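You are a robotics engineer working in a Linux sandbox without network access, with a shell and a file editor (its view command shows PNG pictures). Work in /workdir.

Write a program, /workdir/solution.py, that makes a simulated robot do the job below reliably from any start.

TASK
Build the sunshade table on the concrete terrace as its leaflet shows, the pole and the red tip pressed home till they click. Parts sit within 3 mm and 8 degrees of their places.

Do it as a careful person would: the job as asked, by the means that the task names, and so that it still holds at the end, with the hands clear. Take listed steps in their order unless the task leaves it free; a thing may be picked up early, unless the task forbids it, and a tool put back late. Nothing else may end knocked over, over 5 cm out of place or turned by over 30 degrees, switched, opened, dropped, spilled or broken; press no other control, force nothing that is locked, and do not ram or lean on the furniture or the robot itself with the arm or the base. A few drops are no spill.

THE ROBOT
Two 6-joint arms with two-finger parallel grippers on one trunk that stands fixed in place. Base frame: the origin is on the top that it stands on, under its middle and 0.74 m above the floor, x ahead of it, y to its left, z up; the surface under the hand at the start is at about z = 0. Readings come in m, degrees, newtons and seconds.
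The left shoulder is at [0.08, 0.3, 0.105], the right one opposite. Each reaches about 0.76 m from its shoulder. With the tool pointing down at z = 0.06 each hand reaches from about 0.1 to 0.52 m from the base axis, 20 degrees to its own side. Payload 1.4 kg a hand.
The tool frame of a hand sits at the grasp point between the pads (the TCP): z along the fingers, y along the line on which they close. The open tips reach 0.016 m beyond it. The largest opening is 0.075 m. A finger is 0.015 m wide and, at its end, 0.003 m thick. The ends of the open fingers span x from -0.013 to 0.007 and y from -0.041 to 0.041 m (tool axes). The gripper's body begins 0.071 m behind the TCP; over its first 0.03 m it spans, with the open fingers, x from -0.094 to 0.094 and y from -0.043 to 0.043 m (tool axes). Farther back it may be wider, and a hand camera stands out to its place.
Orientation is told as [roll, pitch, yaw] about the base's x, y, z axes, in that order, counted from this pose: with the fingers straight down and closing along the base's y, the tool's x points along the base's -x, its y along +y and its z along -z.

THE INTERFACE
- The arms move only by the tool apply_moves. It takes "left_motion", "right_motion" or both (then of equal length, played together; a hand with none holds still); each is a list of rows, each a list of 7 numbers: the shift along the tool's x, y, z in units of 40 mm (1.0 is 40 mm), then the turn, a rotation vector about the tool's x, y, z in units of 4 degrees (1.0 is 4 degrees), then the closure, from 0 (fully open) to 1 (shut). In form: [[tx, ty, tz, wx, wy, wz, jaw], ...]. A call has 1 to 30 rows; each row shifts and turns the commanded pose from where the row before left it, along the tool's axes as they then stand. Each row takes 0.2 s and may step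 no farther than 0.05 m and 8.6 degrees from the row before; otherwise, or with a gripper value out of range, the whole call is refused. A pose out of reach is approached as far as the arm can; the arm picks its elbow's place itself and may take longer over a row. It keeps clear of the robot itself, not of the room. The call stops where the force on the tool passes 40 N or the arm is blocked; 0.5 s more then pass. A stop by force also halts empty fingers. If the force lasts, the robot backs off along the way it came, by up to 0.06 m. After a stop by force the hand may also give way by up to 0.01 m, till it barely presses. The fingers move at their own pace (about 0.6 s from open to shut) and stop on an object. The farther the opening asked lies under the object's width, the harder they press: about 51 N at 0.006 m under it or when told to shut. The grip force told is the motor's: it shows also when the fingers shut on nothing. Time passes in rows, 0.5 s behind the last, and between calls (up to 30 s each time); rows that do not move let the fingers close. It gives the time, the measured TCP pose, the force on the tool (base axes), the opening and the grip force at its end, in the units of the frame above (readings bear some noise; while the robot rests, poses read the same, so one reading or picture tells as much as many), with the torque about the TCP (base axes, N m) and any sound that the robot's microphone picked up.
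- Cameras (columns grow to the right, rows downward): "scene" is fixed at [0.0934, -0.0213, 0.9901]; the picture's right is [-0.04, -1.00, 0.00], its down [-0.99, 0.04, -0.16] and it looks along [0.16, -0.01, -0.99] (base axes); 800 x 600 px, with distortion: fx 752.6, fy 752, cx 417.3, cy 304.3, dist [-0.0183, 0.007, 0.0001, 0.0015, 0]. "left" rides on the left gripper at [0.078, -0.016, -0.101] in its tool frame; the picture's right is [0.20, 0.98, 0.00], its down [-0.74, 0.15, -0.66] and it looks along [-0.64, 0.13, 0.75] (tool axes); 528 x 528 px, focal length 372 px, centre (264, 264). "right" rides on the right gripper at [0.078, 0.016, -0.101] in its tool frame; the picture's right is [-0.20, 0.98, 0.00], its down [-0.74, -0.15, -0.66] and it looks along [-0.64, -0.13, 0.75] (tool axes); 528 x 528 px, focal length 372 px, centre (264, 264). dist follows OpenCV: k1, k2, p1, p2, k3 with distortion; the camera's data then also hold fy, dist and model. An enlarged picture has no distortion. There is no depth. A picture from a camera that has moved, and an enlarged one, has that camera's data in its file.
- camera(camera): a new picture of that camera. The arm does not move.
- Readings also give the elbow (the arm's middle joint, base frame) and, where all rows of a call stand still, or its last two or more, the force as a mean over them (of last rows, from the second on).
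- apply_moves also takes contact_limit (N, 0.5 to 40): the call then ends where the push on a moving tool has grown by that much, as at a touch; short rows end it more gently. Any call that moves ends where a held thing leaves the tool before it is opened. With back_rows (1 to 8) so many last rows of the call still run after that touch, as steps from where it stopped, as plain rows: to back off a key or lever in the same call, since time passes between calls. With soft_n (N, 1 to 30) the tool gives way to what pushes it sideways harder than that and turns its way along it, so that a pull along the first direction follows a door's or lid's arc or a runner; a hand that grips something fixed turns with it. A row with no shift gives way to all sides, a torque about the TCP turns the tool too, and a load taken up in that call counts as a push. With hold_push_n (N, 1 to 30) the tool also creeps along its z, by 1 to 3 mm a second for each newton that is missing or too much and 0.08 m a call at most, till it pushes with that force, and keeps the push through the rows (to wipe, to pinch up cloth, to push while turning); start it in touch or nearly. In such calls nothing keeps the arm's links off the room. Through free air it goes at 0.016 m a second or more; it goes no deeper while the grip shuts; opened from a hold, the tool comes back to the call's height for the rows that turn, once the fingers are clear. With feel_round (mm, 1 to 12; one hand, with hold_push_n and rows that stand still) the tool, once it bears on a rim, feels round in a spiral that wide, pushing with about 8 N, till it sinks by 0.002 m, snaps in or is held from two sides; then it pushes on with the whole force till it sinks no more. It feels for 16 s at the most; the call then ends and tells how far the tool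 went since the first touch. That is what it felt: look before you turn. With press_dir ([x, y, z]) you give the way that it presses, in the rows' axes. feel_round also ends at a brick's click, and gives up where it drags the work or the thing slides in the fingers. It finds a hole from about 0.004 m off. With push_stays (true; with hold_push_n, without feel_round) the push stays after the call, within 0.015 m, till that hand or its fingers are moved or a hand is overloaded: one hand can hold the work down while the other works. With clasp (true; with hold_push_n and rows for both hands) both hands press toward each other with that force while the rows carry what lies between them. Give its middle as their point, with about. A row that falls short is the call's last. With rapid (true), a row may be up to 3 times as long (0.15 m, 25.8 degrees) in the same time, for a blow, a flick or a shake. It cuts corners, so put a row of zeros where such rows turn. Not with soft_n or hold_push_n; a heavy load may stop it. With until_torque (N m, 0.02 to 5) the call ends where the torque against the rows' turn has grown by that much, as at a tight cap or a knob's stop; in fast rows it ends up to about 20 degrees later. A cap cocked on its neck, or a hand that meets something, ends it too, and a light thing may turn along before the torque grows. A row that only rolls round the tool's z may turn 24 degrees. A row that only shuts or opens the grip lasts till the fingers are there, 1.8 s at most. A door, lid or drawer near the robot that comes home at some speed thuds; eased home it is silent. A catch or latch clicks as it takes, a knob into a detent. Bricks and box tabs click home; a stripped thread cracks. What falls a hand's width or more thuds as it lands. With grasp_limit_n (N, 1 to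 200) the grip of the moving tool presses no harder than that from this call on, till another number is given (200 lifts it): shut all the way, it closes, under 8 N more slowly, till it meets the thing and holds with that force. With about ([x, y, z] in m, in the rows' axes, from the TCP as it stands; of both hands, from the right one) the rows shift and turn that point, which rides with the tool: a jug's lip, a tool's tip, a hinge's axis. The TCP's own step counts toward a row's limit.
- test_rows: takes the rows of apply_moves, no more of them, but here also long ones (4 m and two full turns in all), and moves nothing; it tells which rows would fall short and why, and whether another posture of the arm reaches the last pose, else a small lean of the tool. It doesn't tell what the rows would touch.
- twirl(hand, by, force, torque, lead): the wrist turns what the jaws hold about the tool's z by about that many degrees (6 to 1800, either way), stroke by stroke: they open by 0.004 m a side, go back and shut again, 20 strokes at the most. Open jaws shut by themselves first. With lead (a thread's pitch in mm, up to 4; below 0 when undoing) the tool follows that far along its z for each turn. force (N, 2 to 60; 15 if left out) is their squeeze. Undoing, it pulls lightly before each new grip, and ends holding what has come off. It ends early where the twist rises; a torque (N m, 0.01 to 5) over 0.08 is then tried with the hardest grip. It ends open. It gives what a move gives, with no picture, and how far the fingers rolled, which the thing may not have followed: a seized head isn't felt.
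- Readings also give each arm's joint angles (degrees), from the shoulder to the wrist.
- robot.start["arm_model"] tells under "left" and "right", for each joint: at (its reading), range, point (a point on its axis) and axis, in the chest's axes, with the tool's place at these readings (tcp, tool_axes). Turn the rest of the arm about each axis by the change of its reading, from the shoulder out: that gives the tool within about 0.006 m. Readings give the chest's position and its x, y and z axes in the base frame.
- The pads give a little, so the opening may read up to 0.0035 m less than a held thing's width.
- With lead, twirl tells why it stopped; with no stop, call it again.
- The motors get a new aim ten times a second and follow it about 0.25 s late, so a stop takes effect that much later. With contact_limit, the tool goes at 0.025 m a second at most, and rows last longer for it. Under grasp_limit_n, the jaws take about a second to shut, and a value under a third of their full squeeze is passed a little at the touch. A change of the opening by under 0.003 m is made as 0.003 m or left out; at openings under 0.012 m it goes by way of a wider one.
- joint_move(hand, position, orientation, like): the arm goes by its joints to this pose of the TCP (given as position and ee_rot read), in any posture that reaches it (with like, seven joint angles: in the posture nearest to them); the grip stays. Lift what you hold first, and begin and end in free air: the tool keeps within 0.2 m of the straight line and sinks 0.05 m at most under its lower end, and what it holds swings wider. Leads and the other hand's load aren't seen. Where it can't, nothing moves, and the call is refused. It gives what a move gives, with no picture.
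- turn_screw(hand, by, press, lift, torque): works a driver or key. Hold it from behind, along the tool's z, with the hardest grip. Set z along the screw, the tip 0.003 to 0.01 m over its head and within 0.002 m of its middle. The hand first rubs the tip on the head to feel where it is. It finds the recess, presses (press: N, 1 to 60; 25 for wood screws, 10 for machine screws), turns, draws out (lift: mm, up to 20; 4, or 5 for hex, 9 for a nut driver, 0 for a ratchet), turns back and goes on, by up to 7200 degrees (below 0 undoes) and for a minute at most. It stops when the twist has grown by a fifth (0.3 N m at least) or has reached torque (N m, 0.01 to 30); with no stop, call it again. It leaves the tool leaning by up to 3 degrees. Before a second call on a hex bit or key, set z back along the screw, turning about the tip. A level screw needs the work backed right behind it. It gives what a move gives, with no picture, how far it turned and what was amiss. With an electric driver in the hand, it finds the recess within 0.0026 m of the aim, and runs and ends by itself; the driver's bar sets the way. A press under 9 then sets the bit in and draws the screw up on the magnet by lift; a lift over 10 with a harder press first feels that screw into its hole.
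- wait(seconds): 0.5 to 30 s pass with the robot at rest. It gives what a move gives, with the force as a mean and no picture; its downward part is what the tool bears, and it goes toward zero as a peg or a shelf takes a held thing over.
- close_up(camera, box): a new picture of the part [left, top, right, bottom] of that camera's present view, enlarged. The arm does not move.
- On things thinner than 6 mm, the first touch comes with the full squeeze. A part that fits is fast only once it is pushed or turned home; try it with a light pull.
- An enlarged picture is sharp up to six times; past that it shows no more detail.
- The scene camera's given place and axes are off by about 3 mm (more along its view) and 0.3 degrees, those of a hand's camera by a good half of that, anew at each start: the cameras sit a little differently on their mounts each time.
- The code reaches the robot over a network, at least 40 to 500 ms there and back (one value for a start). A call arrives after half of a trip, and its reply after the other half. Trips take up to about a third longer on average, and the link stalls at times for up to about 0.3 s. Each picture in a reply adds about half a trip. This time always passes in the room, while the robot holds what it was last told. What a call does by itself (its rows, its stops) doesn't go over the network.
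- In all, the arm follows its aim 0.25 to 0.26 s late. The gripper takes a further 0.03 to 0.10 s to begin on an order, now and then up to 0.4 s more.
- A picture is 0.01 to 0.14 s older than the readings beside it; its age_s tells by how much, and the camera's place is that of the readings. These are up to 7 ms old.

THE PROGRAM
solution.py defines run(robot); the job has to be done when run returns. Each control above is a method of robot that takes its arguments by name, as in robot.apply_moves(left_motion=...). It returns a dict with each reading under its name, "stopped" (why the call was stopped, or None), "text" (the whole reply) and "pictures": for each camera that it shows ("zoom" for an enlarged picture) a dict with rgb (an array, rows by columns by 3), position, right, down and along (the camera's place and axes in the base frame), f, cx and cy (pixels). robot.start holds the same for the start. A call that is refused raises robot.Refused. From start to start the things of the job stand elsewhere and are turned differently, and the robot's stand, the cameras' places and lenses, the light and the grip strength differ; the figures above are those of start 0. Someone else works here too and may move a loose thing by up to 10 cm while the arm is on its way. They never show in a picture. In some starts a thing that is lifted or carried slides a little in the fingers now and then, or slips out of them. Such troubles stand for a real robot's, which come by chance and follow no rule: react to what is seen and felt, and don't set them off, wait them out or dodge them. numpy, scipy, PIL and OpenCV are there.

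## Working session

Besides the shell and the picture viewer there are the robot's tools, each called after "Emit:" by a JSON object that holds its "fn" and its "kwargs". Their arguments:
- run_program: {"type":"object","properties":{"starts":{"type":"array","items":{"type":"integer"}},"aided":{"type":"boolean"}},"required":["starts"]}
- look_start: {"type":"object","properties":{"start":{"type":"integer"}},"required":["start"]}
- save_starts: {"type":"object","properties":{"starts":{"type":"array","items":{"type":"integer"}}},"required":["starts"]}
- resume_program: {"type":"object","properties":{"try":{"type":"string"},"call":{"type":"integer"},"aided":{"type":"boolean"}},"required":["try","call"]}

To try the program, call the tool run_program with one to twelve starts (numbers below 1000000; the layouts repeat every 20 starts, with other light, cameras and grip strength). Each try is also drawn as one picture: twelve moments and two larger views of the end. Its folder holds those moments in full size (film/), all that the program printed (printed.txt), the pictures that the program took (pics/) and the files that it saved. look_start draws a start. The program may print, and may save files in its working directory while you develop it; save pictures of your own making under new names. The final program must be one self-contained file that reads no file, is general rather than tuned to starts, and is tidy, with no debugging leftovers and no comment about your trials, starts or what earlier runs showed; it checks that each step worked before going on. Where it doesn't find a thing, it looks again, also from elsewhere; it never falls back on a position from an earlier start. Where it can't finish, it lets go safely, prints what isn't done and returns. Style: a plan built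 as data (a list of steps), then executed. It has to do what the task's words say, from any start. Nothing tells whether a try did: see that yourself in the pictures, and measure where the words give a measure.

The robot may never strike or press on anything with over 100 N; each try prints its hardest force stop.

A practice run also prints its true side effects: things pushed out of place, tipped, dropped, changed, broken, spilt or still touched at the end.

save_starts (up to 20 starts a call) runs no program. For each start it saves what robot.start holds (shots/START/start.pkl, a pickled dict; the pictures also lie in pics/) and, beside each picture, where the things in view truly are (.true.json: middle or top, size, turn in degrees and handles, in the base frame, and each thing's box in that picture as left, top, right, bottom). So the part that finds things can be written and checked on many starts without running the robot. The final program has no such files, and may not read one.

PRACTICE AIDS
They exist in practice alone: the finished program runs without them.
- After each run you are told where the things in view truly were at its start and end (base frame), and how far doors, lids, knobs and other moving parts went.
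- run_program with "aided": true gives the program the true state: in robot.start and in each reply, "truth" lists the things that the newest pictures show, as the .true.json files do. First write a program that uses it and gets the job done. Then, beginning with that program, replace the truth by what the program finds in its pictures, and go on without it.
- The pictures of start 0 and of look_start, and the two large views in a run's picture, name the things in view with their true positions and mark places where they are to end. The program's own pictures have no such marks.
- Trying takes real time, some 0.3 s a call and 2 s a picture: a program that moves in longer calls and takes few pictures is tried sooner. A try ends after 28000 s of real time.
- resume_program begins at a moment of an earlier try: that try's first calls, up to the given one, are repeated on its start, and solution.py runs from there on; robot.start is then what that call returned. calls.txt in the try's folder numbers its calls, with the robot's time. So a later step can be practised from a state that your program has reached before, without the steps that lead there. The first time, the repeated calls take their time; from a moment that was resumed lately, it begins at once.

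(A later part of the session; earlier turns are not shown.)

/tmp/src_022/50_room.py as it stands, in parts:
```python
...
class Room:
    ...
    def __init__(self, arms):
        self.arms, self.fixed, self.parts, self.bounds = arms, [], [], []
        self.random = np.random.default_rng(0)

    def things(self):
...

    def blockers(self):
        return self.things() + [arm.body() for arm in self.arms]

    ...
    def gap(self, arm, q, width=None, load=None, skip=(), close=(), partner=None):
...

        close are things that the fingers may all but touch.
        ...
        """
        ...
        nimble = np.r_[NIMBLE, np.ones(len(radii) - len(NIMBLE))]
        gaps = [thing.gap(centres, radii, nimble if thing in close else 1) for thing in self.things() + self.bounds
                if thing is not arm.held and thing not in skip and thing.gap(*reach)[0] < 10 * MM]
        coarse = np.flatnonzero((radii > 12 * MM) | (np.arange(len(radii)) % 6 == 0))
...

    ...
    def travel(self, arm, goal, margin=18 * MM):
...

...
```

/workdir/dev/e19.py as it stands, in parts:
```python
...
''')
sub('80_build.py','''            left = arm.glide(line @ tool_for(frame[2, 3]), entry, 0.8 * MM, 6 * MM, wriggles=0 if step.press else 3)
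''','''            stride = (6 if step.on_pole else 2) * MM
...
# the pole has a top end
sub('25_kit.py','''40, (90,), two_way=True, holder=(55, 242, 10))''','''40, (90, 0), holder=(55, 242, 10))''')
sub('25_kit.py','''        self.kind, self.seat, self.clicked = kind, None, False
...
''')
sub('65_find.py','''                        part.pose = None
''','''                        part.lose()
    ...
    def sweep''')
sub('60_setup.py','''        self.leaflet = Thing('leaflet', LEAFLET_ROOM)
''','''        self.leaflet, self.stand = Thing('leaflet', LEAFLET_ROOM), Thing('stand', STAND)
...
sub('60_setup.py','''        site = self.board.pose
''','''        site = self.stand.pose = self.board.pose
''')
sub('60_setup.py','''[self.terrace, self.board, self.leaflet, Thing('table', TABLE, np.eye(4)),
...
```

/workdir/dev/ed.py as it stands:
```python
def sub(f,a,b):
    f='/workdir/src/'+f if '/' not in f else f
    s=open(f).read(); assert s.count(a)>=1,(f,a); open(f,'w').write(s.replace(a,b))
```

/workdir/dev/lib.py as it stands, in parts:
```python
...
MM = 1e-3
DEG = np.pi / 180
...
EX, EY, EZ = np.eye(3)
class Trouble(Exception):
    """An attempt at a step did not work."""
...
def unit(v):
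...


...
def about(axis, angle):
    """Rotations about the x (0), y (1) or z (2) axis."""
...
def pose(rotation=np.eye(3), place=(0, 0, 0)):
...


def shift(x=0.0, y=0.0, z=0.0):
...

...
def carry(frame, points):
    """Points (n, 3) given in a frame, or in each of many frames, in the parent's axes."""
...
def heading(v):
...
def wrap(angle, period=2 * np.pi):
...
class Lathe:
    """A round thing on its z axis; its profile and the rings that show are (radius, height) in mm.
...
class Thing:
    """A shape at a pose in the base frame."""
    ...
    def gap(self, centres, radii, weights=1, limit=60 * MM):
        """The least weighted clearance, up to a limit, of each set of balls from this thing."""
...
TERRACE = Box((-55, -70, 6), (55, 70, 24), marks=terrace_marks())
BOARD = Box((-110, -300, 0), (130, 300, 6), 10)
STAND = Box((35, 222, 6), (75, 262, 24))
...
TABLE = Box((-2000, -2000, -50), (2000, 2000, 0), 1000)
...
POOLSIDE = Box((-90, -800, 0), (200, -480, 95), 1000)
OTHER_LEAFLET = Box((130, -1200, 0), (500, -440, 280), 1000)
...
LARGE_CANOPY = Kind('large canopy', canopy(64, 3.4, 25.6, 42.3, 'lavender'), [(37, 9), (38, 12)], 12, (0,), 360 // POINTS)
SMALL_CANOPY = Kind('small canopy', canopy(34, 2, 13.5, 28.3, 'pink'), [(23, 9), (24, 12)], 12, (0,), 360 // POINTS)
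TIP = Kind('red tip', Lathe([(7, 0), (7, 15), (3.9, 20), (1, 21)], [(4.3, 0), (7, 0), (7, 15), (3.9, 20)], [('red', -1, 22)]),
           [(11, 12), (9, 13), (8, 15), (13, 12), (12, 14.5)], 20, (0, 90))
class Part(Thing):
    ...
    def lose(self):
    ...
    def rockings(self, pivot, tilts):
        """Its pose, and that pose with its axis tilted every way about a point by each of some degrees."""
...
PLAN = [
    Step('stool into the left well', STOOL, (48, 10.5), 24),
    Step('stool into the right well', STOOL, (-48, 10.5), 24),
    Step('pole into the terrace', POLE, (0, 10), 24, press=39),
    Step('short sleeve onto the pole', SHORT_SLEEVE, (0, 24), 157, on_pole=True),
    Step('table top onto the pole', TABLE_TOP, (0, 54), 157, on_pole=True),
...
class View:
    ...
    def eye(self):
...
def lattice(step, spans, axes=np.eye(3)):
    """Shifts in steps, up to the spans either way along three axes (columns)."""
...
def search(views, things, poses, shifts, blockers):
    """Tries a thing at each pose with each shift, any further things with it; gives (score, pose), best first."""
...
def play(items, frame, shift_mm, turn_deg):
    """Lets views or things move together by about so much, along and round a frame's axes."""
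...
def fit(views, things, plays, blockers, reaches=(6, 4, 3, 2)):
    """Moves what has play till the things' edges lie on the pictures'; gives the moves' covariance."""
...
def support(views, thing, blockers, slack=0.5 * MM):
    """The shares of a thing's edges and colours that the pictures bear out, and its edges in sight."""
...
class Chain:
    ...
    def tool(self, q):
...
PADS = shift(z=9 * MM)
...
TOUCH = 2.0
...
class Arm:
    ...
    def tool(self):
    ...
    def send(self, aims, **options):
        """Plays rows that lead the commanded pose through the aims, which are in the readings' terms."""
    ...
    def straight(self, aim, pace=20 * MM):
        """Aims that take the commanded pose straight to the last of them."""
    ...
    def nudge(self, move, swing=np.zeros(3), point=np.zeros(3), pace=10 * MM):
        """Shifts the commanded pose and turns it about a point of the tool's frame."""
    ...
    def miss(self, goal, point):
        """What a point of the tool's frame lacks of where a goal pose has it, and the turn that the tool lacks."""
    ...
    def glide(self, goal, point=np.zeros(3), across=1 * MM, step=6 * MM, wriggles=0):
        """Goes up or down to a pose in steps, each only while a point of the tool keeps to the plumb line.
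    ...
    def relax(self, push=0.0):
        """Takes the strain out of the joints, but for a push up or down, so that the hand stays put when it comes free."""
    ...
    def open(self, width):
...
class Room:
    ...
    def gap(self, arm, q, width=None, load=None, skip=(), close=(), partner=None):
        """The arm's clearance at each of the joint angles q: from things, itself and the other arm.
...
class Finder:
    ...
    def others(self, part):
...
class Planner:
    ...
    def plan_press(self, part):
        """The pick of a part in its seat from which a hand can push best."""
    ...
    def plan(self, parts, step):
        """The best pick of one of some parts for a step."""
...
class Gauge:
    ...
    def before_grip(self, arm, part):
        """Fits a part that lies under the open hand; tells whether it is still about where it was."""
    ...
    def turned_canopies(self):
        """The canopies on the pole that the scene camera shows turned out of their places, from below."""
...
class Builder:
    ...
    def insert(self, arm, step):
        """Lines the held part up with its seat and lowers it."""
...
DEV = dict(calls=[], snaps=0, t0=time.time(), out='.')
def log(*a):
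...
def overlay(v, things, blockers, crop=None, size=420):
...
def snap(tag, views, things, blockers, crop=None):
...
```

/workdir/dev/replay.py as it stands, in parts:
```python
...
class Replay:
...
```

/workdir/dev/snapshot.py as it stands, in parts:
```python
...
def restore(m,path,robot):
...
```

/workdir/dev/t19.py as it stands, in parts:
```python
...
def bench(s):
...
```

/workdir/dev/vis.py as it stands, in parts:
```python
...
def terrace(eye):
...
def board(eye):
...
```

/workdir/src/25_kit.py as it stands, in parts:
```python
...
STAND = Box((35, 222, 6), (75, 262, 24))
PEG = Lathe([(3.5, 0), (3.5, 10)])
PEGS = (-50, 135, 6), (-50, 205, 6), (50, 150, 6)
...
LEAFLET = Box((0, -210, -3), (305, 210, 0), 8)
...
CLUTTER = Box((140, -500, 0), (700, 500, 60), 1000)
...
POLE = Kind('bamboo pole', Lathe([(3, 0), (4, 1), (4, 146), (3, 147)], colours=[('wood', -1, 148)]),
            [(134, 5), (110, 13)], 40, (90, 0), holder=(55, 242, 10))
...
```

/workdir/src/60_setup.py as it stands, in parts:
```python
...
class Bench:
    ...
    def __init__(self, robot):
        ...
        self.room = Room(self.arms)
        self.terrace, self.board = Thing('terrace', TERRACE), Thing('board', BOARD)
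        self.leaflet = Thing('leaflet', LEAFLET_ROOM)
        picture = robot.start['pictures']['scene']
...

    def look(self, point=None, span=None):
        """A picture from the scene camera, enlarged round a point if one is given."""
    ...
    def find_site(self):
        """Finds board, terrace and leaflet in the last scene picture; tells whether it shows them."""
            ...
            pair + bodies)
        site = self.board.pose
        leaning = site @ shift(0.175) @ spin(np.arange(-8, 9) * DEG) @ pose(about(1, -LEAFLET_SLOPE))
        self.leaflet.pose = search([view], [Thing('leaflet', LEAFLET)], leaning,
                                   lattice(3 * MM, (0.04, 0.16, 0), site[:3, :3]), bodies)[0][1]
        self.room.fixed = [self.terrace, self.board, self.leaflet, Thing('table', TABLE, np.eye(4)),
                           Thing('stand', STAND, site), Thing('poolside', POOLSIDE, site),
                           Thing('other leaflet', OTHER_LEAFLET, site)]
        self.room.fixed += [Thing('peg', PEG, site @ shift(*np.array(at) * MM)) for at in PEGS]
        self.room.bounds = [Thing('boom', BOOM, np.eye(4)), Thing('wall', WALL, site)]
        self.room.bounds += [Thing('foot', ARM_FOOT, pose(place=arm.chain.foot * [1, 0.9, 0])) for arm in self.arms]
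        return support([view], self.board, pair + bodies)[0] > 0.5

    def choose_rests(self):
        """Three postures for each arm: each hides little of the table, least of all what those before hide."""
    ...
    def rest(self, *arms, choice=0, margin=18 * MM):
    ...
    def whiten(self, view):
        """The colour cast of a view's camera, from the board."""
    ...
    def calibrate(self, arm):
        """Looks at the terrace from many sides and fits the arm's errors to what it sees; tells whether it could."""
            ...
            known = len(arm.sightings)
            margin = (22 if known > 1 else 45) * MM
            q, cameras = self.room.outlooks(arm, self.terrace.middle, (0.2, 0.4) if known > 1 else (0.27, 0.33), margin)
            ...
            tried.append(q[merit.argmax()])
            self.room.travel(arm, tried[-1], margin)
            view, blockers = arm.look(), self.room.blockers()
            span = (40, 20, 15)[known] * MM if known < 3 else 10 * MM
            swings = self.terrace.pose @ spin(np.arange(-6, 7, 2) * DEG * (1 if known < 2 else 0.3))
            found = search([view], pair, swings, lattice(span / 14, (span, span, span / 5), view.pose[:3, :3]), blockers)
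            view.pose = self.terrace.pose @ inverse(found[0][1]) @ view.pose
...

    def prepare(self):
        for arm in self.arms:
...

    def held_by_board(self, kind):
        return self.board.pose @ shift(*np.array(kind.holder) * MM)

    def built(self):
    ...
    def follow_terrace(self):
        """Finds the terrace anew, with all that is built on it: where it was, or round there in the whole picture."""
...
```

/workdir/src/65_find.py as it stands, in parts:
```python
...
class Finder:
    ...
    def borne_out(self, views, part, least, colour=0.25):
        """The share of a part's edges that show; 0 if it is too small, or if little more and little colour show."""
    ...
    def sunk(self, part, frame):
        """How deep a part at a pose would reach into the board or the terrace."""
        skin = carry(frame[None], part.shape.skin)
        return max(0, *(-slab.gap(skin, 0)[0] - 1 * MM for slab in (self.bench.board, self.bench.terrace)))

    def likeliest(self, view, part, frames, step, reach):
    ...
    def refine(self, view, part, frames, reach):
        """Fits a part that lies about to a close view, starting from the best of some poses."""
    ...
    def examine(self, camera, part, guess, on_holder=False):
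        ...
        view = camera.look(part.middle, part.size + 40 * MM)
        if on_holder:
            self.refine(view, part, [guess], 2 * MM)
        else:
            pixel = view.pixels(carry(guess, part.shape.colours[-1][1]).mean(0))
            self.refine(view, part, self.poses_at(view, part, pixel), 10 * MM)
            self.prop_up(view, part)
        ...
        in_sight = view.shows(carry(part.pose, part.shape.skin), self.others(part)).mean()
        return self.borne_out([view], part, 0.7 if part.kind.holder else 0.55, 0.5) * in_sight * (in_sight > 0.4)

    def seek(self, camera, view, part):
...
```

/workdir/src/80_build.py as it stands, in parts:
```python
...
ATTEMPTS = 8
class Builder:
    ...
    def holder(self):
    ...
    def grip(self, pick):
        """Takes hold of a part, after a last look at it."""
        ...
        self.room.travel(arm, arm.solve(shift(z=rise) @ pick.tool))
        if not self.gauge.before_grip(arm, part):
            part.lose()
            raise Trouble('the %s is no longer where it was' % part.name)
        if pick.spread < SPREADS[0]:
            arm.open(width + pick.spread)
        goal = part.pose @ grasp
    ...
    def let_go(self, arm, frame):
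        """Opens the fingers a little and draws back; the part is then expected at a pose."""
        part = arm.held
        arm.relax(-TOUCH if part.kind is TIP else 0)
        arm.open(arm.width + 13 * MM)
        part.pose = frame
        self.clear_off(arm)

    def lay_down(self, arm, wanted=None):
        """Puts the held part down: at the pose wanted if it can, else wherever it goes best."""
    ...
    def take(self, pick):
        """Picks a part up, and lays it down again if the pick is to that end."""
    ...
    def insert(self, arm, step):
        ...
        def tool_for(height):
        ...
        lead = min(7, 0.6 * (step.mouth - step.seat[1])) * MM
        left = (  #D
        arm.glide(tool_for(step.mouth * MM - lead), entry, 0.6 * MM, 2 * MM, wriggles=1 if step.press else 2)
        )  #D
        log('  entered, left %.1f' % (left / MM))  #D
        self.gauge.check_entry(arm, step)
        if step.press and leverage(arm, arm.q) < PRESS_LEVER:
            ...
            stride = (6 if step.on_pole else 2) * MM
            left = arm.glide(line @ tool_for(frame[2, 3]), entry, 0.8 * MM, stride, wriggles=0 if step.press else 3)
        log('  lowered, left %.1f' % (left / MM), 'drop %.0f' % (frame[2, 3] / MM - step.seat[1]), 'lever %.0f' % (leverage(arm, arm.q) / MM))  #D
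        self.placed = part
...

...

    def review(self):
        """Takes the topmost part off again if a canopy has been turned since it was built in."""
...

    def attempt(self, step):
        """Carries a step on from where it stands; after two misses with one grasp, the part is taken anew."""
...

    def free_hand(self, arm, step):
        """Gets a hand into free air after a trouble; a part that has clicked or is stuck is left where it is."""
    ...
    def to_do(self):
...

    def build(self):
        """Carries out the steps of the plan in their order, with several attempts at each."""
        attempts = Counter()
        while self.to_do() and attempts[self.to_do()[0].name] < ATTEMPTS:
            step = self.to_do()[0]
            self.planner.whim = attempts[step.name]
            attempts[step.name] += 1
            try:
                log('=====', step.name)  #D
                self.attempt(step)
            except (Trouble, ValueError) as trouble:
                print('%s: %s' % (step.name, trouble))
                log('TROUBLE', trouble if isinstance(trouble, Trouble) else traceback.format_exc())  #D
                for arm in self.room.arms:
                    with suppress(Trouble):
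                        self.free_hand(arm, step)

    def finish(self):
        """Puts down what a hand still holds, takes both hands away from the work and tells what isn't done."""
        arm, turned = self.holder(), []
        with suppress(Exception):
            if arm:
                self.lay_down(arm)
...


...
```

```bash
cd /workdir && cat dev/hooks.py build.py dev/t32.py dev/t33.py dev/t36.py
```

```text
# ---------------------------------------------------------------- development hooks
import pickle, time, os, traceback
np.set_printoptions(precision=1, suppress=True, linewidth=220)
DEV = dict(calls=[], snaps=0, t0=time.time(), out='.')
def log(*a):
    with open(DEV['out'] + '/log.txt', 'a') as f: print('[%d %.0fs]' % (len(DEV['calls']), time.process_time()), *a, file=f)
    if DEV['out'] != '.': print('[%d]' % len(DEV['calls']), *a)
def overlay(v, things, blockers, crop=None, size=420):
    o = np.zeros(2); w, h = v.size; k = 1
    if crop is not None:
        c = v.pixels(crop[0]); r = crop[1] * v.focal / norm(crop[0] - v.eye); k = size / (2 * r); o = c - r; w = h = size
    im = cv2.warpAffine(v.rgb[..., ::-1].copy(), np.array([[k, 0, -o[0] * k], [0, k, -o[1] * k]]), (int(w), int(h)), flags=cv2.INTER_CUBIC)
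    for i, t in enumerate(things):
        for u in (v.pixels(v.outline(t, blockers)[0]) - o) * k:
            cv2.circle(im, tuple(int(x) for x in np.round(u * 16)), 8, ((0, 255, 0), (255, 255, 0), (255, 0, 255))[min(i, 2)], -1, cv2.LINE_AA, 4)
    return im
def snap(tag, views, things, blockers, crop=None):
    ims = [overlay(v, things, blockers, crop) for v in views]; h = max(i.shape[0] for i in ims)
    os.makedirs(DEV['out'] + '/snap', exist_ok=True)
    cv2.imwrite('%s/snap/%04d_%s.jpg' % (DEV['out'], len(DEV['calls']), tag.replace(' ', '_')), np.hstack([np.pad(i, ((0, h - i.shape[0]), (0, 0), (0, 0))) for i in ims]), [1, 92])
class Recorder:
    def __init__(s, robot):
        s.robot, s.start, s.Refused = robot, robot.start, robot.Refused
    def __getattr__(s, name):
        def call(**k):
            r = getattr(s.robot, name)(**k)
            keep = dict(r)
            keep['pictures'] = {c: dict(p, rgb=cv2.imencode('.png', np.asarray(p['rgb']))[1]) for c, p in r.get('pictures', {}).items()}
            if DEV['out'] == '.':
                with open('rec.pkl', 'ab') as f: pickle.dump((name, k, keep), f)
            DEV['calls'].append((name, k, dict(keep, pictures={})))
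            for t in r.get('truth') or []:
                if t['name'] in ('concrete terrace',): DEV['ter'] = t
            return r
        return call
plain_run = run
def run(robot):
    rec = Recorder(robot); pickle.dump(robot.start, open('rec.pkl', 'wb')); cv2.setNumThreads(1)
    try: plain_run(rec)
    except Exception: print(traceback.format_exc()[-900:]); log(traceback.format_exc())
TRACE = []
def trace(*a):
    with open(DEV['out'] + '/trace.txt', 'a') as f: print('[%d]' % len(DEV['calls']), *a, file=f)
def heard(reply):
    extra = [l for l in reply['text'].splitlines() if not l.startswith(('t:', 'left_', 'right_', 'chest', 'stops so far')) and 'joints allow' not in l]
    if extra or reply['stopped']: log('TEXT', extra, reply['stopped'])
TRUE_NAMES = {'stool': 'toy stool', 'short blue sleeve': 'short paper sleeve', 'long pink sleeve': 'long paper sleeve', 'red tip': 'sunshade tip'}
def compare(bench, part):
    if part.pose is None: return log('  MISSING', part.name)
    rel = carry(inverse(bench.terrace.pose), part.middle[None])[0] / MM
    tr = DEV['calls'][-1][2].get('truth') if DEV['calls'] else None
    DEV['ter'] = ([t for t in tr or [] if t['name'] == 'concrete terrace'] or [DEV.get('ter')])[0]
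    c = [t for t in tr or [] if t['name'] == TRUE_NAMES.get(part.name, part.name)]
    msg = ''
    if c and DEV['ter']:
        off = np.r_[bench.terrace.pose[:2, 3] - DEV['ter']['centre'][:2], 0]
        t = min(c, key=lambda t: norm(t['centre'] + off - part.middle)); msg = 'err %s true tilt %s' % ((part.middle - t['centre'] - off) / MM, t['tilt'])
    log('  at', part.name, rel, 'tilt %.1f' % (np.arccos(np.clip(part.pose[2, 2], -1, 1)) / DEG), msg)
def true_seat(part):
    c = [t for t in DEV['calls'][-1][2].get('truth') or [] if t['name'] == TRUE_NAMES.get(part.name, part.name)]
    if c and DEV.get('ter'):
        t = min(c, key=lambda t: norm(t['centre'] - part.middle))
        log('  TRUE', part.name, (np.array(t['centre']) - np.r_[DEV['ter']['centre'][:2], 0]) / MM, {k: t[k] for k in t if k in ('tilt', 'turn', 'yaw')}, 'terrace', np.array(DEV['ter']['centre']) / MM, {k: DEV['ter'][k] for k in DEV['ter'] if k in ('tilt', 'turn', 'yaw')})
import glob,sys,re
mode=sys.argv[1] if len(sys.argv)>1 else 'dev'
extra=sys.argv[2:]
files=sorted(glob.glob('/workdir/src/*.py'))
src=''.join(open(f).read() for f in files)
if mode=='final':
    src=''.join(l for l in src.splitlines(True) if not l.rstrip().endswith('#D')).rstrip()+'\n'
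else:
    src+=''.join(open(f).read() for f in extra)+open('/workdir/dev/hooks.py').read()
open('/workdir/solution.py' if mode!='lib' else '/workdir/dev/lib.py','w').write(src)
compile(src,'solution','exec');print(mode,len(src.splitlines()),'lines')
"""line_up on snapshots, with the recorded views, against the truth"""
import sys,glob,os;sys.path.insert(0,'dev')
import lib,snapshot
from lib import *
from replay import Replay,End
V=os.environ.get('V');DEV['out']='view'
if not V: lib.log=lambda *a:None
if not os.environ.get('SNAP'): lib.snap=lambda *a:None
only=os.environ.get('ONLY','all')
def tilt(p): return np.arccos(np.clip(p[2,2],-1,1))/DEG
def job(run,f,rp):
    rp.i=i=int(os.path.basename(f)[:4]);DEV['calls'][:]=[(0,0,{})]*i
    b,(arm,step,path)=snapshot.restore(lib,f,rp);p=arm.held
    if only!='all' and p.name not in only: return
    helper=b.room.other(arm);n=[0]
    for t in b.room.things(): t.pose=pose(turn(turn_of(t.pose[:3,:3])),t.pose[:3,3])
    def travel(a,goal):
        k=0
        while rp.calls[rp.i][0]=='apply_moves' and helper.hand+'_motion' in rp.calls[rp.i][1]:
            a.drift=np.eye(4);a.note(tool_reading(rp.calls[rp.i][2],a.hand));rp.i+=1;k+=1
        if rp.calls[rp.i][0]!='close_up' or rp.calls[rp.i][1]['camera']!=helper.hand: raise Trouble('wants another view')
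        n[0]+=1
    b.room.travel=travel;b.gauge.outlooks=lambda *a:(np.zeros((9,6)),np.arange(9.),np.ones(9))
    tr=[t for t in rp.calls[i][2]['truth'] if t['name']==TRUE_NAMES.get(p.name,p.name)]
    tr=min(tr,key=lambda t:norm(t['centre']-p.middle)) if tr else {'tilt':np.nan,'centre':np.full(3,np.nan)}
    ter=[t for c in rp.calls[:i] for t in c[2].get('truth') or [] if t['name']=='concrete terrace'][-1]
    off=np.r_[b.bench.terrace.pose[:2,3]-ter['centre'][:2],0];t0=tilt(p.pose);msg=''
    try: b.gauge.line_up(arm,step,path)
    except Trouble as e: msg=str(e)
    e=(p.middle-tr['centre']-off)/MM
    bad=abs(tilt(p.pose)-tr['tilt'])>2 or abs(e).max()>1.8
    print(run[-11:],i,p.name,'prior %.1f fit %.1f true %.0f'%(t0,tilt(p.pose),tr['tilt']),'err',e,'views',n[0],msg,'<<<<' if bad else '',flush=True)
if __name__=='__main__':
  for run in sys.argv[1:]:
    run,_,at=run.partition(':');rp=Replay(run)
    for f in sorted(glob.glob(run+'/state/*%s_line_up.pkl'%at)): job(run,f,rp)
"""survey on snapshots: close-ups are the recorded ones that cover the point, else cut from the whole picture"""
import sys,glob,os,time;sys.path.insert(0,'dev')
import lib,snapshot
from lib import *
from replay import *
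DEV['out']='view'
if not os.environ.get('SNAP'): lib.snap=lambda *a:None
def job(run,f,rp):
    i=int(os.path.basename(f)[:4]);b,_=snapshot.restore(lib,f,rp)
    j=next(k for k in range(i,len(rp.calls)) if rp.calls[k][0]=='camera' and rp.calls[k][1]['camera']=='scene')
    for k in range(i,j):
        if rp.calls[k][0]=='apply_moves':
            for a in b.room.arms: a.drift=np.eye(4);a.note(tool_reading(rp.calls[k][2],a.hand))
    DEV['calls'][:]=[(0,0,{})]*j+[rp.calls[j]];DEV['ter']=None
    zooms=[];k=j+1
    while rp.calls[k][0]=='close_up': zooms.append(rp.calls[k]);k+=1
    whole=decode(rp.calls[j][2])['pictures']['scene']
    def photo(robot,camera,w,point,span):
        if point is None: return whole
        px=w.pixels(point);half=max(w.size[0]/12,.5*span*w.focal/norm(point-w.eye))
        for z in zooms:
            l,t,r,bo=z[1]['box']
            if abs(px-[(l+r)/2,(t+bo)/2]).max()<.3*half and .7<(bo-t)/2/half<1.5: return decode(z[2])['pictures']['zoom']
        v=View(whole,w.pose);s=300/half;o=px-[half*4/3,half];print('      (cut)')
        return dict(rgb=cv2.warpAffine(v.rgb,np.array([[s,0,-o[0]*s],[0,s,-o[1]*s]]),(800,600),flags=cv2.INTER_CUBIC),f=v.focal*s,cx=(v.centre[0]-o[0])*s+.5,cy=(v.centre[1]-o[1])*s+.5)
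    lib.photograph=photo
    for p in b.finder.loose():
        if os.environ.get('LOSE','-') in p.name: p.pose=None
    t=time.time();print('==',run,i);b.finder.sweep(b.bench);print('%.0f s'%(time.time()-t))
for run in sys.argv[1:]:
    run,_,at=run.partition(':');rp=Replay(run)
    job(run,sorted(glob.glob(run+'/state/*%s_attempt.pkl'%at))[0],rp)
"""measure on snapshots against the truth"""
import sys,glob,os;sys.path.insert(0,'dev')
import lib,snapshot
from lib import *
from replay import Replay,End
V=os.environ.get('V');DEV['out']='view'
if not V: lib.log=lambda *a:None
if not os.environ.get('SNAP'): lib.snap=lambda *a:None
def tilt(p): return np.arccos(np.clip(p[2,2],-1,1))/DEG
def job(run,f,rp):
    rp.i=i=int(os.path.basename(f)[:4]);DEV['calls'][:]=[(0,0,{})]*i
    b,(arm,p,step,rises)=snapshot.restore(lib,f,rp)
    for t in b.room.things(): t.pose=pose(turn(turn_of(t.pose[:3,:3])),t.pose[:3,3])
    tr=[t for t in rp.calls[i][2]['truth'] if t['name']==TRUE_NAMES.get(p.name,p.name)]
    tr=min(tr,key=lambda t:norm(t['centre']-p.middle)) if tr else {'tilt':np.nan,'centre':np.full(3,np.nan)}
    ter=[t for c in rp.calls[:i] for t in c[2].get('truth') or [] if t['name']=='concrete terrace'][-1]
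    off=np.r_[b.bench.terrace.pose[:2,3]-ter['centre'][:2],0]
    try: o=b.gauge.measure(arm,p,step,rises)
    except End: return
    e=(p.middle-tr['centre']-off)/MM
    bad=o is None or abs(tilt(p.pose)-tr['tilt'])>3 or abs(e[2])>1.8
    print(run[-11:],i,p.name,rises/MM,'fit %.1f true %.0f'%(tilt(p.pose),tr['tilt']),'err',e,'NONE' if o is None else '','<<<<' if bad else '',flush=True)
for run in sys.argv[1:]:
    run,_,at=run.partition(':');rp=Replay(run)
    for f in sorted(glob.glob(run+'/state/*%s_measure.pkl'%at)): job(run,f,rp)
```

```bash
cd /workdir && (OMP_NUM_THREADS=1 nohup python3 dev/snapshot.py runs/023_start31 runs/023_start32 > /tmp/snap.log 2>&1 &) ; cp -r src /workdir/src_023; ls runs/*/state -d
cat > /tmp/e1.py <<'EOF'
import sys;sys.path.insert(0,'/workdir/dev')
from ed import sub
# ghost
sub('25_kit.py',"PEG = Lathe(","POLE_ROOM = Lathe([(4, 0), (18, 147)])\nPEG = Lathe(")
sub('50_room.py',"""        self.arms, self.fixed, self.parts, self.bounds = arms, [], [], []
""","""        self.arms, self.fixed, self.parts, self.bounds, self.haunts = arms, [], [], [], {}
""")
sub('50_room.py',"""    def blockers(self):
""","""    def obstacles(self):
        \"\"\"The things, the bounds, and the room that a part which isn't located may take up.\"\"\"
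        return self.things() + self.bounds + [haunt for part, haunt in self.haunts.items() if part.pose is None]

    def blockers(self):
""")
sub('50_room.py',"for thing in self.things() + self.bounds\n","for thing in self.obstacles()\n")
sub('60_setup.py',"""        return support([view], self.board, pair + bodies)[0] > 0.5
""","""        self.room.bounds.append(Thing('clutter', CLUTTER, np.eye(4)))
        self.room.haunts = {part: Thing('pole', POLE_ROOM, self.held_by_board(POLE))
                            for part in self.room.parts if part.kind is POLE}
        return support([view], self.board, pair + bodies)[0] > 0.5
""")
sub('60_setup.py',"""            self.room.travel(arm, tried[-1], margin)
""","""            try:
                self.room.travel(arm, tried[-1], margin)
            except Trouble:
                continue
""")
s=open('/workdir/src/60_setup.py').read()
a=s.index("    def prepare(self):");b=s.index("    def held_by_board")
s=s[:a]+'''    def set_up(self):
        """Finds the site, first roughly and then with the arms out of the way, and calibrates the arms."""
        self.look()
        self.find_site()
        self.choose_rests()
        self.rest(margin=40 * MM)
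        self.look()
        if not self.find_site():
            raise Trouble('the terrace is not to be seen')
        self.scene.white = np.median(self.whiten(self.scene), 0)
        snap('site', [self.scene], [self.terrace, self.board, Thing('l', LEAFLET, self.leaflet.pose)], self.room.blockers())  #D
        for choice in range(3):
            self.rest(choice=choice, margin=40 * MM)
            if self.follow_terrace():
                break
        self.board.pose = self.terrace.pose
        self.rest(margin=40 * MM)
        for arm in self.arms:
            if not any(self.calibrate(arm) for _ in range(3)):
                raise Trouble('the %s camera does not make out the terrace' % arm.hand)
        self.room.bounds = [bound for bound in self.room.bounds if bound.shape is not CLUTTER]

    def prepare(self):
        """Lifts the hands off the table and sets up, in up to three goes."""
        for arm in self.arms:
            arm.send(arm.straight(shift(z=65 * MM) @ arm.aim @ pose(about(1, -15 * DEG))))
        for _ in range(2):
            with suppress(Trouble):
                return self.set_up()
        self.set_up()

'''+s[b:]
open('/workdir/src/60_setup.py','w').write(s)
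EOF
python3 /tmp/e1.py; grep -n "find_site" -r src; grep -h "" runs/023_start30/log.txt | head -40
```

```text
runs/020_start1/state
runs/020_start10/state
runs/020_start11/state
runs/020_start3/state
runs/020_start4/state
runs/020_start9/state
runs/021_start1/state
runs/021_start12/state
runs/021_start14/state
runs/021_start15/state
runs/021_start17/state
runs/021_start18/state
runs/021_start19/state
runs/021_start2/state
runs/021_start5/state
runs/021_start6/state
runs/021_start8/state
runs/022_start0/state
runs/022_start15/state
runs/022_start6/state
src/60_setup.py:25:    def find_site(self):
src/60_setup.py:128:        self.find_site()
src/60_setup.py:132:        if not self.find_site():
[10 15s] terrace [0.1 0.  0. ] 0.0 deg 0.99 490
[10 29s] Traceback (most recent call last):
  File "solution.py", line 2130, in run
    builder.bench.prepare()
    ~~~~~~~~~~~~~~~~~~~~~^^
  File "solution.py", line 1191, in prepare
    if not any(self.calibrate(arm) for _ in range(3)):
           ~~~^^^^^^^^^^^^^^^^^^^^^^^^^^^^^^^^^^^^^^^
  File "solution.py", line 1191, in <genexpr>
    if not any(self.calibrate(arm) for _ in range(3)):
               ~~~~~~~~~~~~~~^^^^^
  File "solution.py", line 1140, in calibrate
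    self.room.travel(arm, tried[-1], margin)
    ~~~~~~~~~~~~~~~~^^^^^^^^^^^^^^^^^^^^^^^^
  File "solution.py", line 1025, in travel
    arm.follow(self.route(arm, goal, margin))
               ~~~~~~~~~~^^^^^^^^^^^^^^^^^^^
  File "solution.py", line 1014, in route
    raise Trouble('no free way for the %s arm' % arm.hand)
<run_path>.Trouble: no free way for the left arm
```

```bash
cd /workdir && cat > /tmp/e2.py <<'EOF'
import sys;sys.path.insert(0,'/workdir/dev')
from ed import sub
sub('60_setup.py',"margin = (22 if known > 1 else 45) * MM","margin = (22 if known > 1 else 45 - count) * MM")
sub('60_setup.py',"""        self.terrace, self.board = Thing('terrace', TERRACE), Thing('board', BOARD)
""","""        self.terrace, self.board, self.stand = Thing('terrace', TERRACE), Thing('board', BOARD), Thing('stand', STAND)
""")
sub('60_setup.py',"""        site = self.board.pose
""","""        site = self.stand.pose = self.board.pose
""")
sub('60_setup.py',"""        self.room.fixed = [self.terrace, self.board, self.leaflet, Thing('table', TABLE, np.eye(4)),
                           Thing('stand', STAND, site), Thing('poolside', POOLSIDE, site),
                           Thing('other leaflet', OTHER_LEAFLET, site)]
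""","""        self.room.fixed = [self.terrace, self.board, self.stand, self.leaflet, Thing('table', TABLE, np.eye(4)),
                           Thing('poolside', POOLSIDE, site), Thing('other leaflet', OTHER_LEAFLET, site)]
""")
sub('65_find.py','''        """How deep a part at a pose would reach into the board or the terrace."""
        skin = carry(frame[None], part.shape.skin)
        return max(0, *(-slab.gap(skin, 0)[0] - 1 * MM for slab in (self.bench.board, self.bench.terrace)))
''','''        """How deep a part at a pose would reach into the board, the pole's stand or the terrace."""
        skin, slabs = carry(frame[None], part.shape.skin), (self.bench.board, self.bench.stand, self.bench.terrace)
        return max(0, *(-slab.gap(skin, 0)[0] - 1 * MM for slab in slabs))
''')
sub('65_find.py','''        if on_holder:
            self.refine(view, part, [guess], 2 * MM)
        else:
''','''        if on_holder:
            for tilts in (2.5, 5), (0.8, 1.6):
                self.refine(view, part, part.rockings(part.pose[:3, 3], tilts), 2 * MM)
        else:
''')
sub('65_find.py','''        return self.borne_out([view], part, 0.7 if part.kind.holder else 0.55, 0.5) * in_sight * (in_sight > 0.4)
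''','''        plausible = in_sight > 0.4 and (on_holder or self.sunk(part, part.pose) < 4 * MM)
        return self.borne_out([view], part, 0.7 if part.kind.holder else 0.55, 0.5) * in_sight * plausible
''')
# builder
sub('80_build.py','''        if not self.gauge.before_grip(arm, part):
            part.lose()
            raise''','''        if not self.gauge.before_grip(arm, part):
            part.pose = pick.part_pose
            if part is not self.placed and part.seat is None:
                part.lose()
            raise''')
sub('80_build.py',"arm.relax(-TOUCH if part.kind is TIP else 0)","arm.relax(TOUCH / 2 if part.clicked else -TOUCH * (part.kind is TIP))")
s=open('/workdir/src/80_build.py').read()
a=s.index("    def review(self):");b=s.index("    def attempt(self")
s=s[:a]+'''    def turn_true(self, part):
        """Turns a canopy on the pole by its hub, back to its place."""
        pick, seat = self.planner.plan_press(part), self.bench.terrace.pose @ part.seat
        self.grip(pick)
        arm, axis = pick.arm, pose(place=part.pose[:3, 3])
        angle = wrap(heading(seat[:, 0]) - heading(part.pose[:, 0]), part.kind.period * DEG)
        arm.relax(TOUCH / 2)
        arm.nudge(np.zeros(3), angle * EZ, arm.in_hand[:3, 3])
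        log('  turning by %.1f' % (angle / DEG), 'got %.1f' % (wrap(heading(seat[:, 0]) - heading(part.pose[:, 0]), part.kind.period * DEG) / DEG))  #D
        self.let_go(arm, seat)

    def review(self):
        """Sees to a canopy that has been turned since it was built in; a canopy over it has to come off first."""
        self.bench.rest()
        top = self.bench.built()[-1:]
        for part in self.gauge.turned_canopies()[-1:]:
            if part.kind is LARGE_CANOPY and top[0].kind is SMALL_CANOPY:
                top[0].seat = None
                self.take(self.planner.plan(top, PLAN[-2]))
                if self.holder():
                    self.lay_down(self.holder())
            else:
                self.turn_true(part)
            raise Trouble('the %s had been turned' % part.name)

'''+s[b:]
open('/workdir/src/80_build.py','w').write(s)
EOF
python3 /tmp/e2.py; grep -n "stand" src/*.py | head -20; grep -n "review\|TRUE.*canopy" runs/023_start33/log.txt | tail
```

```text
src/20_shapes.py:127:    """Balls (rows of centre and radius) that stand for an arm."""
src/25_kit.py:3:# The terrace and what stands about it are given in the frame of the site: on the table
src/25_kit.py:90:        """A pose, and the same with its ends swapped; neither if it would stand on its head."""
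src/25_kit.py:96:        """The frame that it rocks about: at its foot if it stands, else at its middle."""
src/60_setup.py:11:        self.terrace, self.board, self.stand = Thing('terrace', TERRACE), Thing('board', BOARD), Thing('stand', STAND)
src/60_setup.py:35:        site = self.stand.pose = self.board.pose
src/60_setup.py:39:        self.room.fixed = [self.terrace, self.board, self.stand, self.leaflet, Thing('table', TABLE, np.eye(4)),
src/65_find.py:69:        """How deep a part at a pose would reach into the board, the pole's stand or the terrace."""
src/65_find.py:70:        skin, slabs = carry(frame[None], part.shape.skin), (self.bench.board, self.bench.stand, self.bench.terrace)
src/70_grasp.py:5:# so a grasp stands for all its turns, and the turn is chosen anew for picking up and for putting down.
src/75_sight.py:19:    """Whether a pose in a seat's frame stands on the seat's axis."""
src/80_build.py:88:            raise Trouble('the pole does not go back into its stand')
src/80_build.py:146:        """Takes a part that stands loose in its seat with the hand that can push best, and presses it."""
src/80_build.py:203:        """Carries a step on from where it stands; after two misses with one grasp, the part is taken anew."""
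193:[581 138s]   TRUE large canopy [  3.   1. 109.] {'yaw': 30.0, 'tilt': 0} terrace [329. -80.  15.] {'yaw': -90.0, 'tilt': 0}
195:[585 139s]   review large canopy [-0.4 -0.1  1. ] turn 0.2
216:[640 152s]   TRUE small canopy [  1.   1. 132.] {'yaw': -10.0, 'tilt': 0} terrace [330. -80.  15.] {'yaw': -90.0, 'tilt': 0}
218:[644 153s]   review large canopy [-0.4  0.4  0.1] turn 0.2
220:[645 154s]   review small canopy [-0.9 -0.6  1.6] turn 0.1
239:[734 178s]   review large canopy [-0.  0.  0.] turn 0.1
241:[735 179s]   review small canopy [ 0.1  0.7 -2.5] turn 12.3
```

```bash
cd /workdir && cat > /tmp/e3.py <<'EOF'
import sys;sys.path.insert(0,'/workdir/dev')
from ed import sub
sub('80_build.py',"""        self.grip(pick)
        arm, axis = pick.arm, pose(place=part.pose[:3, 3])
        angle =""","""        arm = pick.arm
        self.grip(pick)
        angle =""")
sub('80_build.py',"""        part = arm.held
        with suppress(Trouble):
            arm.send([arm.aim] * 3)
""","""        part = arm.held
        if part and part.seat is not None:
            return self.let_go(arm, part.pose)
        with suppress(Trouble):
            arm.send([arm.aim] * 3)
""")
s=open('/workdir/src/80_build.py').read()
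a=s.index("    def build(self):");b=s.index("    def finish(self")
s=s[:a]+'''    def build(self):
        """Carries out the steps of the plan in their order, with several attempts at each, and reviews the work."""
        attempts = Counter()
        while True:
            step = (self.to_do() or PLAN[-1:])[0]
            if attempts[step.name] == ATTEMPTS:
                return
            self.planner.whim = attempts[step.name]
            attempts[step.name] += 1
            try:
                log('=====', step.name)  #D
                if not self.to_do():
                    return self.review()
                self.attempt(step)
            except (Trouble, ValueError) as trouble:
                print('%s: %s' % (step.name, trouble))
                log('TROUBLE', trouble if isinstance(trouble, Trouble) else traceback.format_exc())  #D
                for arm in self.room.arms:
                    with suppress(Trouble):
                        self.free_hand(arm, step)

'''+s[b:]
open('/workdir/src/80_build.py','w').write(s)
sub('80_build.py',"""        left = (  #D
        arm.glide(tool_for(step.mouth * MM - lead), entry, 0.6 * MM, 2 * MM, wriggles=1 if step.press else 2)
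        )  #D
        log('  entered, left %.1f' % (left / MM))  #D
""","""        arm.glide(tool_for(step.mouth * MM - lead), entry, 0.6 * MM, 2 * MM, wriggles=1 if step.press else 2)
        log('  entered, left %.1f' % (-arm.miss(tool_for(step.mouth * MM - lead), entry)[0][2] / MM))  #D
""")
sub('80_build.py',"""            left = arm.glide(line @ tool_for(frame[2, 3]), entry, 0.8 * MM, stride, wriggles=0 if step.press else 3)
        log('  lowered, left %.1f' % (left / MM),""","""            arm.glide(line @ tool_for(frame[2, 3]), entry, 0.8 * MM, stride, wriggles=0 if step.press else 3)
        log('  lowered, left %.1f' % (-arm.miss(tool_for(frame[2, 3]), entry)[0][2] / MM),""")
EOF
python3 /tmp/e3.py; python3 build.py lib; cat /tmp/snap.log; python3 dev/t29.py runs/021_start{1,2,5,6,8,12,14,15,17,18,19} runs/022_start{0,6,15} runs/020_start{1,3,4,9,10,11} 2>&1 | tail -50
```

```text
lib 2233 lines
start14 911 red tip prior 0.1 fit 0.1 true 0.0 change [-1.2 -1.1 -2.3] [-0.1  0.   0.1] eye z 0.60 sup 0.87
start14 915 red tip prior 0.2 fit 0.1 true 1.0 change [ 0.1  0.  -0.2] [-0.1 -0.   0. ] eye z 0.59 sup 0.88
start14 933 red tip prior 0.9 fit 1.1 true 15.0 change [ 0.  -0.  -0.1] [ 0.1 -0.  -0. ] eye z 0.78 sup 0.76
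start14 976 red tip prior 0.3 fit 0.4 true 0.0 change [-0.8 -1.1  0.3] [ 0.  0. -0.] eye z 0.58 sup 0.90
start14 979 red tip prior 0.9 fit 1.1 true 5.0 change [ 0.1  0.  -0.1] [ 0.1 -0.  -0. ] eye z 0.65 sup 0.82
start14 1028 red tip prior 90.1 fit 90.1 true 90.0 change [-0.8 -1.   0.1] [ 0.   0.  -0.3] eye z -0.40 sup 0.96
start14 1030 red tip prior 90.6 fit 90.6 true 85.0 change [ 0.1 -0.  -0.2] [ 0.   0.  -0.1] eye z -0.50 sup 0.82
start14 1078 red tip prior 89.6 fit 89.6 true 90.0 change [-0.6 -0.9 -0. ] [ 0.  -0.  -0.1] eye z 0.13 sup 0.88
start14 1083 red tip prior 0.5 fit 0.6 true 1.0 change [-0.2 -0.   0.3] [-0. -0.  0.] eye z 0.11 sup 0.95
start18 693 red tip prior 90.3 fit 90.3 true 91.0 change [-0.5  0.5  0.9] [-0.   0.  -0.1] eye z -0.51 sup 0.92
start18 696 red tip prior 90.4 fit 90.4 true 91.0 change [-0.4  0.1  0.6] [-0.  0. -0.] eye z -0.51 sup 0.90
start18 732 red tip prior 90.0 fit 90.0 true 90.0 change [-0.4  0.4 -0.1] [-0.1  0.   0.1] eye z 0.13 sup 0.85
start18 737 red tip prior 0.5 fit 0.5 true 2.0 change [-0.2 -0.   0.3] [ 0. -0. -0.] eye z 0.09 sup 0.83
start18 773 red tip prior 0.5 fit 0.4 true 5.0 change [ 0.1 -0.  -0.1] [ 0. -0. -0.] eye z 0.08 sup 0.85
start18 848 red tip prior 89.7 fit 70.5 true 68.0 change [ 2.  -0.2  0.6] [ -0.1 -19.2   0.3] eye z 0.13 sup 0.82
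start18 893 red tip prior 88.4 fit 88.4 true 90.0 change [-0.6  0.2 -0.8] [ 0. -0. -0.] eye z -0.13 sup 0.85
start18 897 red tip prior 0.2 fit 0.2 true 0.0 change [ 0.4 -0.2 -0.6] [ 0.1 -0.1 -0.2] eye z -0.15 sup 0.85
start18 949 red tip prior 0.1 fit 0.4 true 2.0 change [ 0.5 -0.  -0.5] [-0.1 -0.   0.2] eye z -0.13 sup 0.84
start18 1070 red tip prior 90.8 fit 90.8 true 90.0 change [0.2 0.6 0.1] [0.1 0.  0.2] eye z 0.84 sup 0.94
start18 1075 red tip prior 0.1 fit 0.1 true 1.0 change [-0.  0. -0.] [-0.   0.1 -0. ] eye z 0.85 sup 0.96
start18 1128 red tip prior 0.4 fit 0.4 true 0.0 change [-0.1  0.   0.2] [0.1 0.1 0.2] eye z 0.85 sup 0.97
start19 780 red tip prior 88.6 fit 88.7 true 89.0 change [ 0.4 -0.4  0.3] [ 0.  -0.   0.3] eye z 0.59 sup 0.86
start19 783 red tip prior 89.5 fit 89.6 true 94.0 change [ 0.1 -0.1 -0.1] [-0.  -0.  -0.2] eye z 0.65 sup 0.84
start19 825 red tip prior 90.0 fit 90.0 true 90.0 change [-0.2 -0.4 -0.9] [ 0.1 -0.  -0. ] eye z 0.12 sup 0.93
start19 828 red tip prior 0.3 fit 0.4 true 1.0 change [0. 0. 0.] [ 0. -0. -0.] eye z 0.12 sup 0.91
start15 1165 red tip prior 89.9 fit 89.9 true 90.0 change [-0.6  0.   0.4] [-0.   0.1  0.2] eye z 0.62 sup 0.84
start15 1187 red tip prior 89.8 fit 89.7 true 90.0 change [-0.5  0.  -0.2] [-0. -0.  0.] eye z 0.15 sup 0.80
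start15 1190 red tip prior 0.5 fit 5.6 true 1.0 change [ 0.1  0.  -0.2] [ 0.1  5.2 -0.1] eye z 0.07 sup 0.90
start15 1233 red tip prior 0.5 fit 12.6 true 1.0 change [-0.3 -0.6  0. ] [  0.7 -12.1  -0.2] eye z 0.74 sup 0.70
start15 1283 red tip prior 89.6 fit 89.7 true 90.0 change [-0.3 -0.5 -0.5] [ 0.   0.  -0.1] eye z -0.14 sup 0.88
start15 1286 red tip prior 0.1 fit 0.1 true 1.0 change [-0.1 -0.   0.1] [ 0.  0. -0.] eye z -0.14 sup 0.89
_start1 707 red tip prior 90.4 fit 90.3 true 90.0 change [-0.5  0.2 -0.4] [-0.  0.  0.] eye z 0.11 sup 0.83
_start1 711 red tip prior 0.5 fit 0.6 true 7.0 change [ 0.2  0.1 -0.4] [ 0.1 -0.  -0.1] eye z -0.00 sup 0.85
_start1 821 red tip prior 89.4 fit 89.3 true 90.0 change [-0.1  0.1  0.2] [ 0.   0.  -0.3] eye z 0.52 sup 0.88
_start1 824 red tip prior 90.1 fit 89.9 true 91.0 change [-0. -0. -0.] [ 0.  -0.  -0.1] eye z 0.53 sup 0.84
_start1 862 red tip prior 89.6 fit 89.5 true 90.0 change [-0.5  0.1 -0.8] [ 0.  0. -0.] eye z 0.11 sup 0.84
_start1 868 red tip prior 0.6 fit 0.5 true 6.0 change [ 0.3 -0.1 -0.5] [-0.  -0.1  0. ] eye z -0.00 sup 0.85
_start4 729 red tip prior 90.1 fit 90.2 true 90.0 change [-0.   0.5 -0.1] [-0.  0.  0.] eye z -0.51 sup 0.92
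_start4 731 red tip prior 89.9 fit 89.9 true 90.0 change [ 0.1 -0.  -0.1] [-0. -0. -0.] eye z -0.51 sup 0.88
_start4 774 red tip prior 92.1 fit 92.1 true 90.0 change [-0.5  0.4 -1.2] [ 0.  -0.  -0.1] eye z -0.01 sup 0.80
_start4 777 red tip prior 0.7 fit 0.6 true 2.0 change [-0.   0.2 -0. ] [ 0.  -0.  -0.1] eye z -0.00 sup 0.78
_start9 843 red tip prior 90.0 fit 90.0 true 90.0 change [-0.8 -1.4  0. ] [ 0.  0. -0.] eye z -0.40 sup 0.91
_start9 846 red tip prior 90.2 fit 90.3 true 90.0 change [-0.2 -0.   0.3] [ 0. -0. -0.] eye z -0.40 sup 0.93
_start9 885 red tip prior 90.1 fit 90.1 true 90.0 change [-0.6 -1.3 -0.1] [ 0.1  0.  -0. ] eye z 0.12 sup 0.87
_start9 893 red tip prior 0.5 fit 0.5 true 6.0 change [ 0.1  0.  -0.2] [-0. -0.  0.] eye z -0.00 sup 0.86
start11 847 red tip prior 90.2 fit 90.0 true 90.0 change [-0.2  0.9  0.6] [ 0.   0.1 -0. ] eye z 0.85 sup 0.87
start11 850 red tip prior 90.3 fit 90.2 true 91.0 change [-0.1  0.1  0.1] [-0. -0. -0.] eye z 0.86 sup 0.79
start11 889 red tip prior 90.0 fit 90.0 true 90.0 change [-0.4  0.9  0.2] [-0.2  0.   0.1] eye z 0.12 sup 0.82
start11 892 red tip prior 0.6 fit 0.8 true 1.0 change [-0.2  0.1  0.4] [-0.1 -0.   0.1] eye z 0.10 sup 0.82
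start11 990 red tip prior 0.1 fit 12.2 true 16.0 change [-1.7  0.2  2.5] [ -0.1 -12.4   0.1] eye z 0.22 sup 0.86
```

```bash
cd /workdir && cat /tmp/snap.log; rm -rf view/snap; cat > dev/t37.py <<'EOF'
import sys,glob,os;sys.path.insert(0,'dev')
import lib,snapshot
from lib import *
from replay import Replay,End
lib.log=lambda *a:None;lib.snap=lambda *a:None
ims=[]
for arg in sys.argv[1:]:
    run,at=arg.split(':');rp=Replay(run);f='%s/state/%04d_in_fingers.pkl'%(run,int(at))
    rp.i=i=int(at);DEV['calls'][:]=[(0,0,{})]*i
    b,(arm,)=snapshot.restore(lib,f,rp);p=arm.held
    v=arm.look(p.middle,p.size+50*MM);bl=b.finder.others(p);pads=arm.tool@PADS
    ims.append(overlay(v,[],bl,(p.middle,0.02),400))
    aside = unit(np.cross(pads[:3, 1], pads[:3, 3] - v.eye));axes = np.c_[aside, pads[:3, 1], np.cross(aside, pads[:3, 1])]
    p.pose=search([v],[p],[p.pose],lattice(MM,np.array((4,1,0))*MM,axes),bl)[0][1]
    fit([v],[p],[play([p], pads, (2, 1, 2), (1, 0.4, 1))],b.room.blockers())
    print(support([v],p,b.room.blockers()))
    ims.append(overlay(v,[p],b.room.blockers(),(p.middle,0.02),400))
cv2.imwrite('view/a.png',np.vstack([np.hstack(ims[0::2]),np.hstack(ims[1::2])]))
EOF
python3 dev/t37.py runs/022_start15:1233 runs/021_start18:1075 runs/021_start14:915 runs/022_start15:1190
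```

```text
(np.float64(0.49643714729142485), np.float64(0.822176201188046), 54)
(np.float64(0.9617393921389752), np.float64(0.859842233657837), 53)
(np.float64(0.8774513931371007), np.float64(0.4646604729421211), 42)
(np.float64(0.5927726900892637), np.float64(0.32710158079862595), 38)
```

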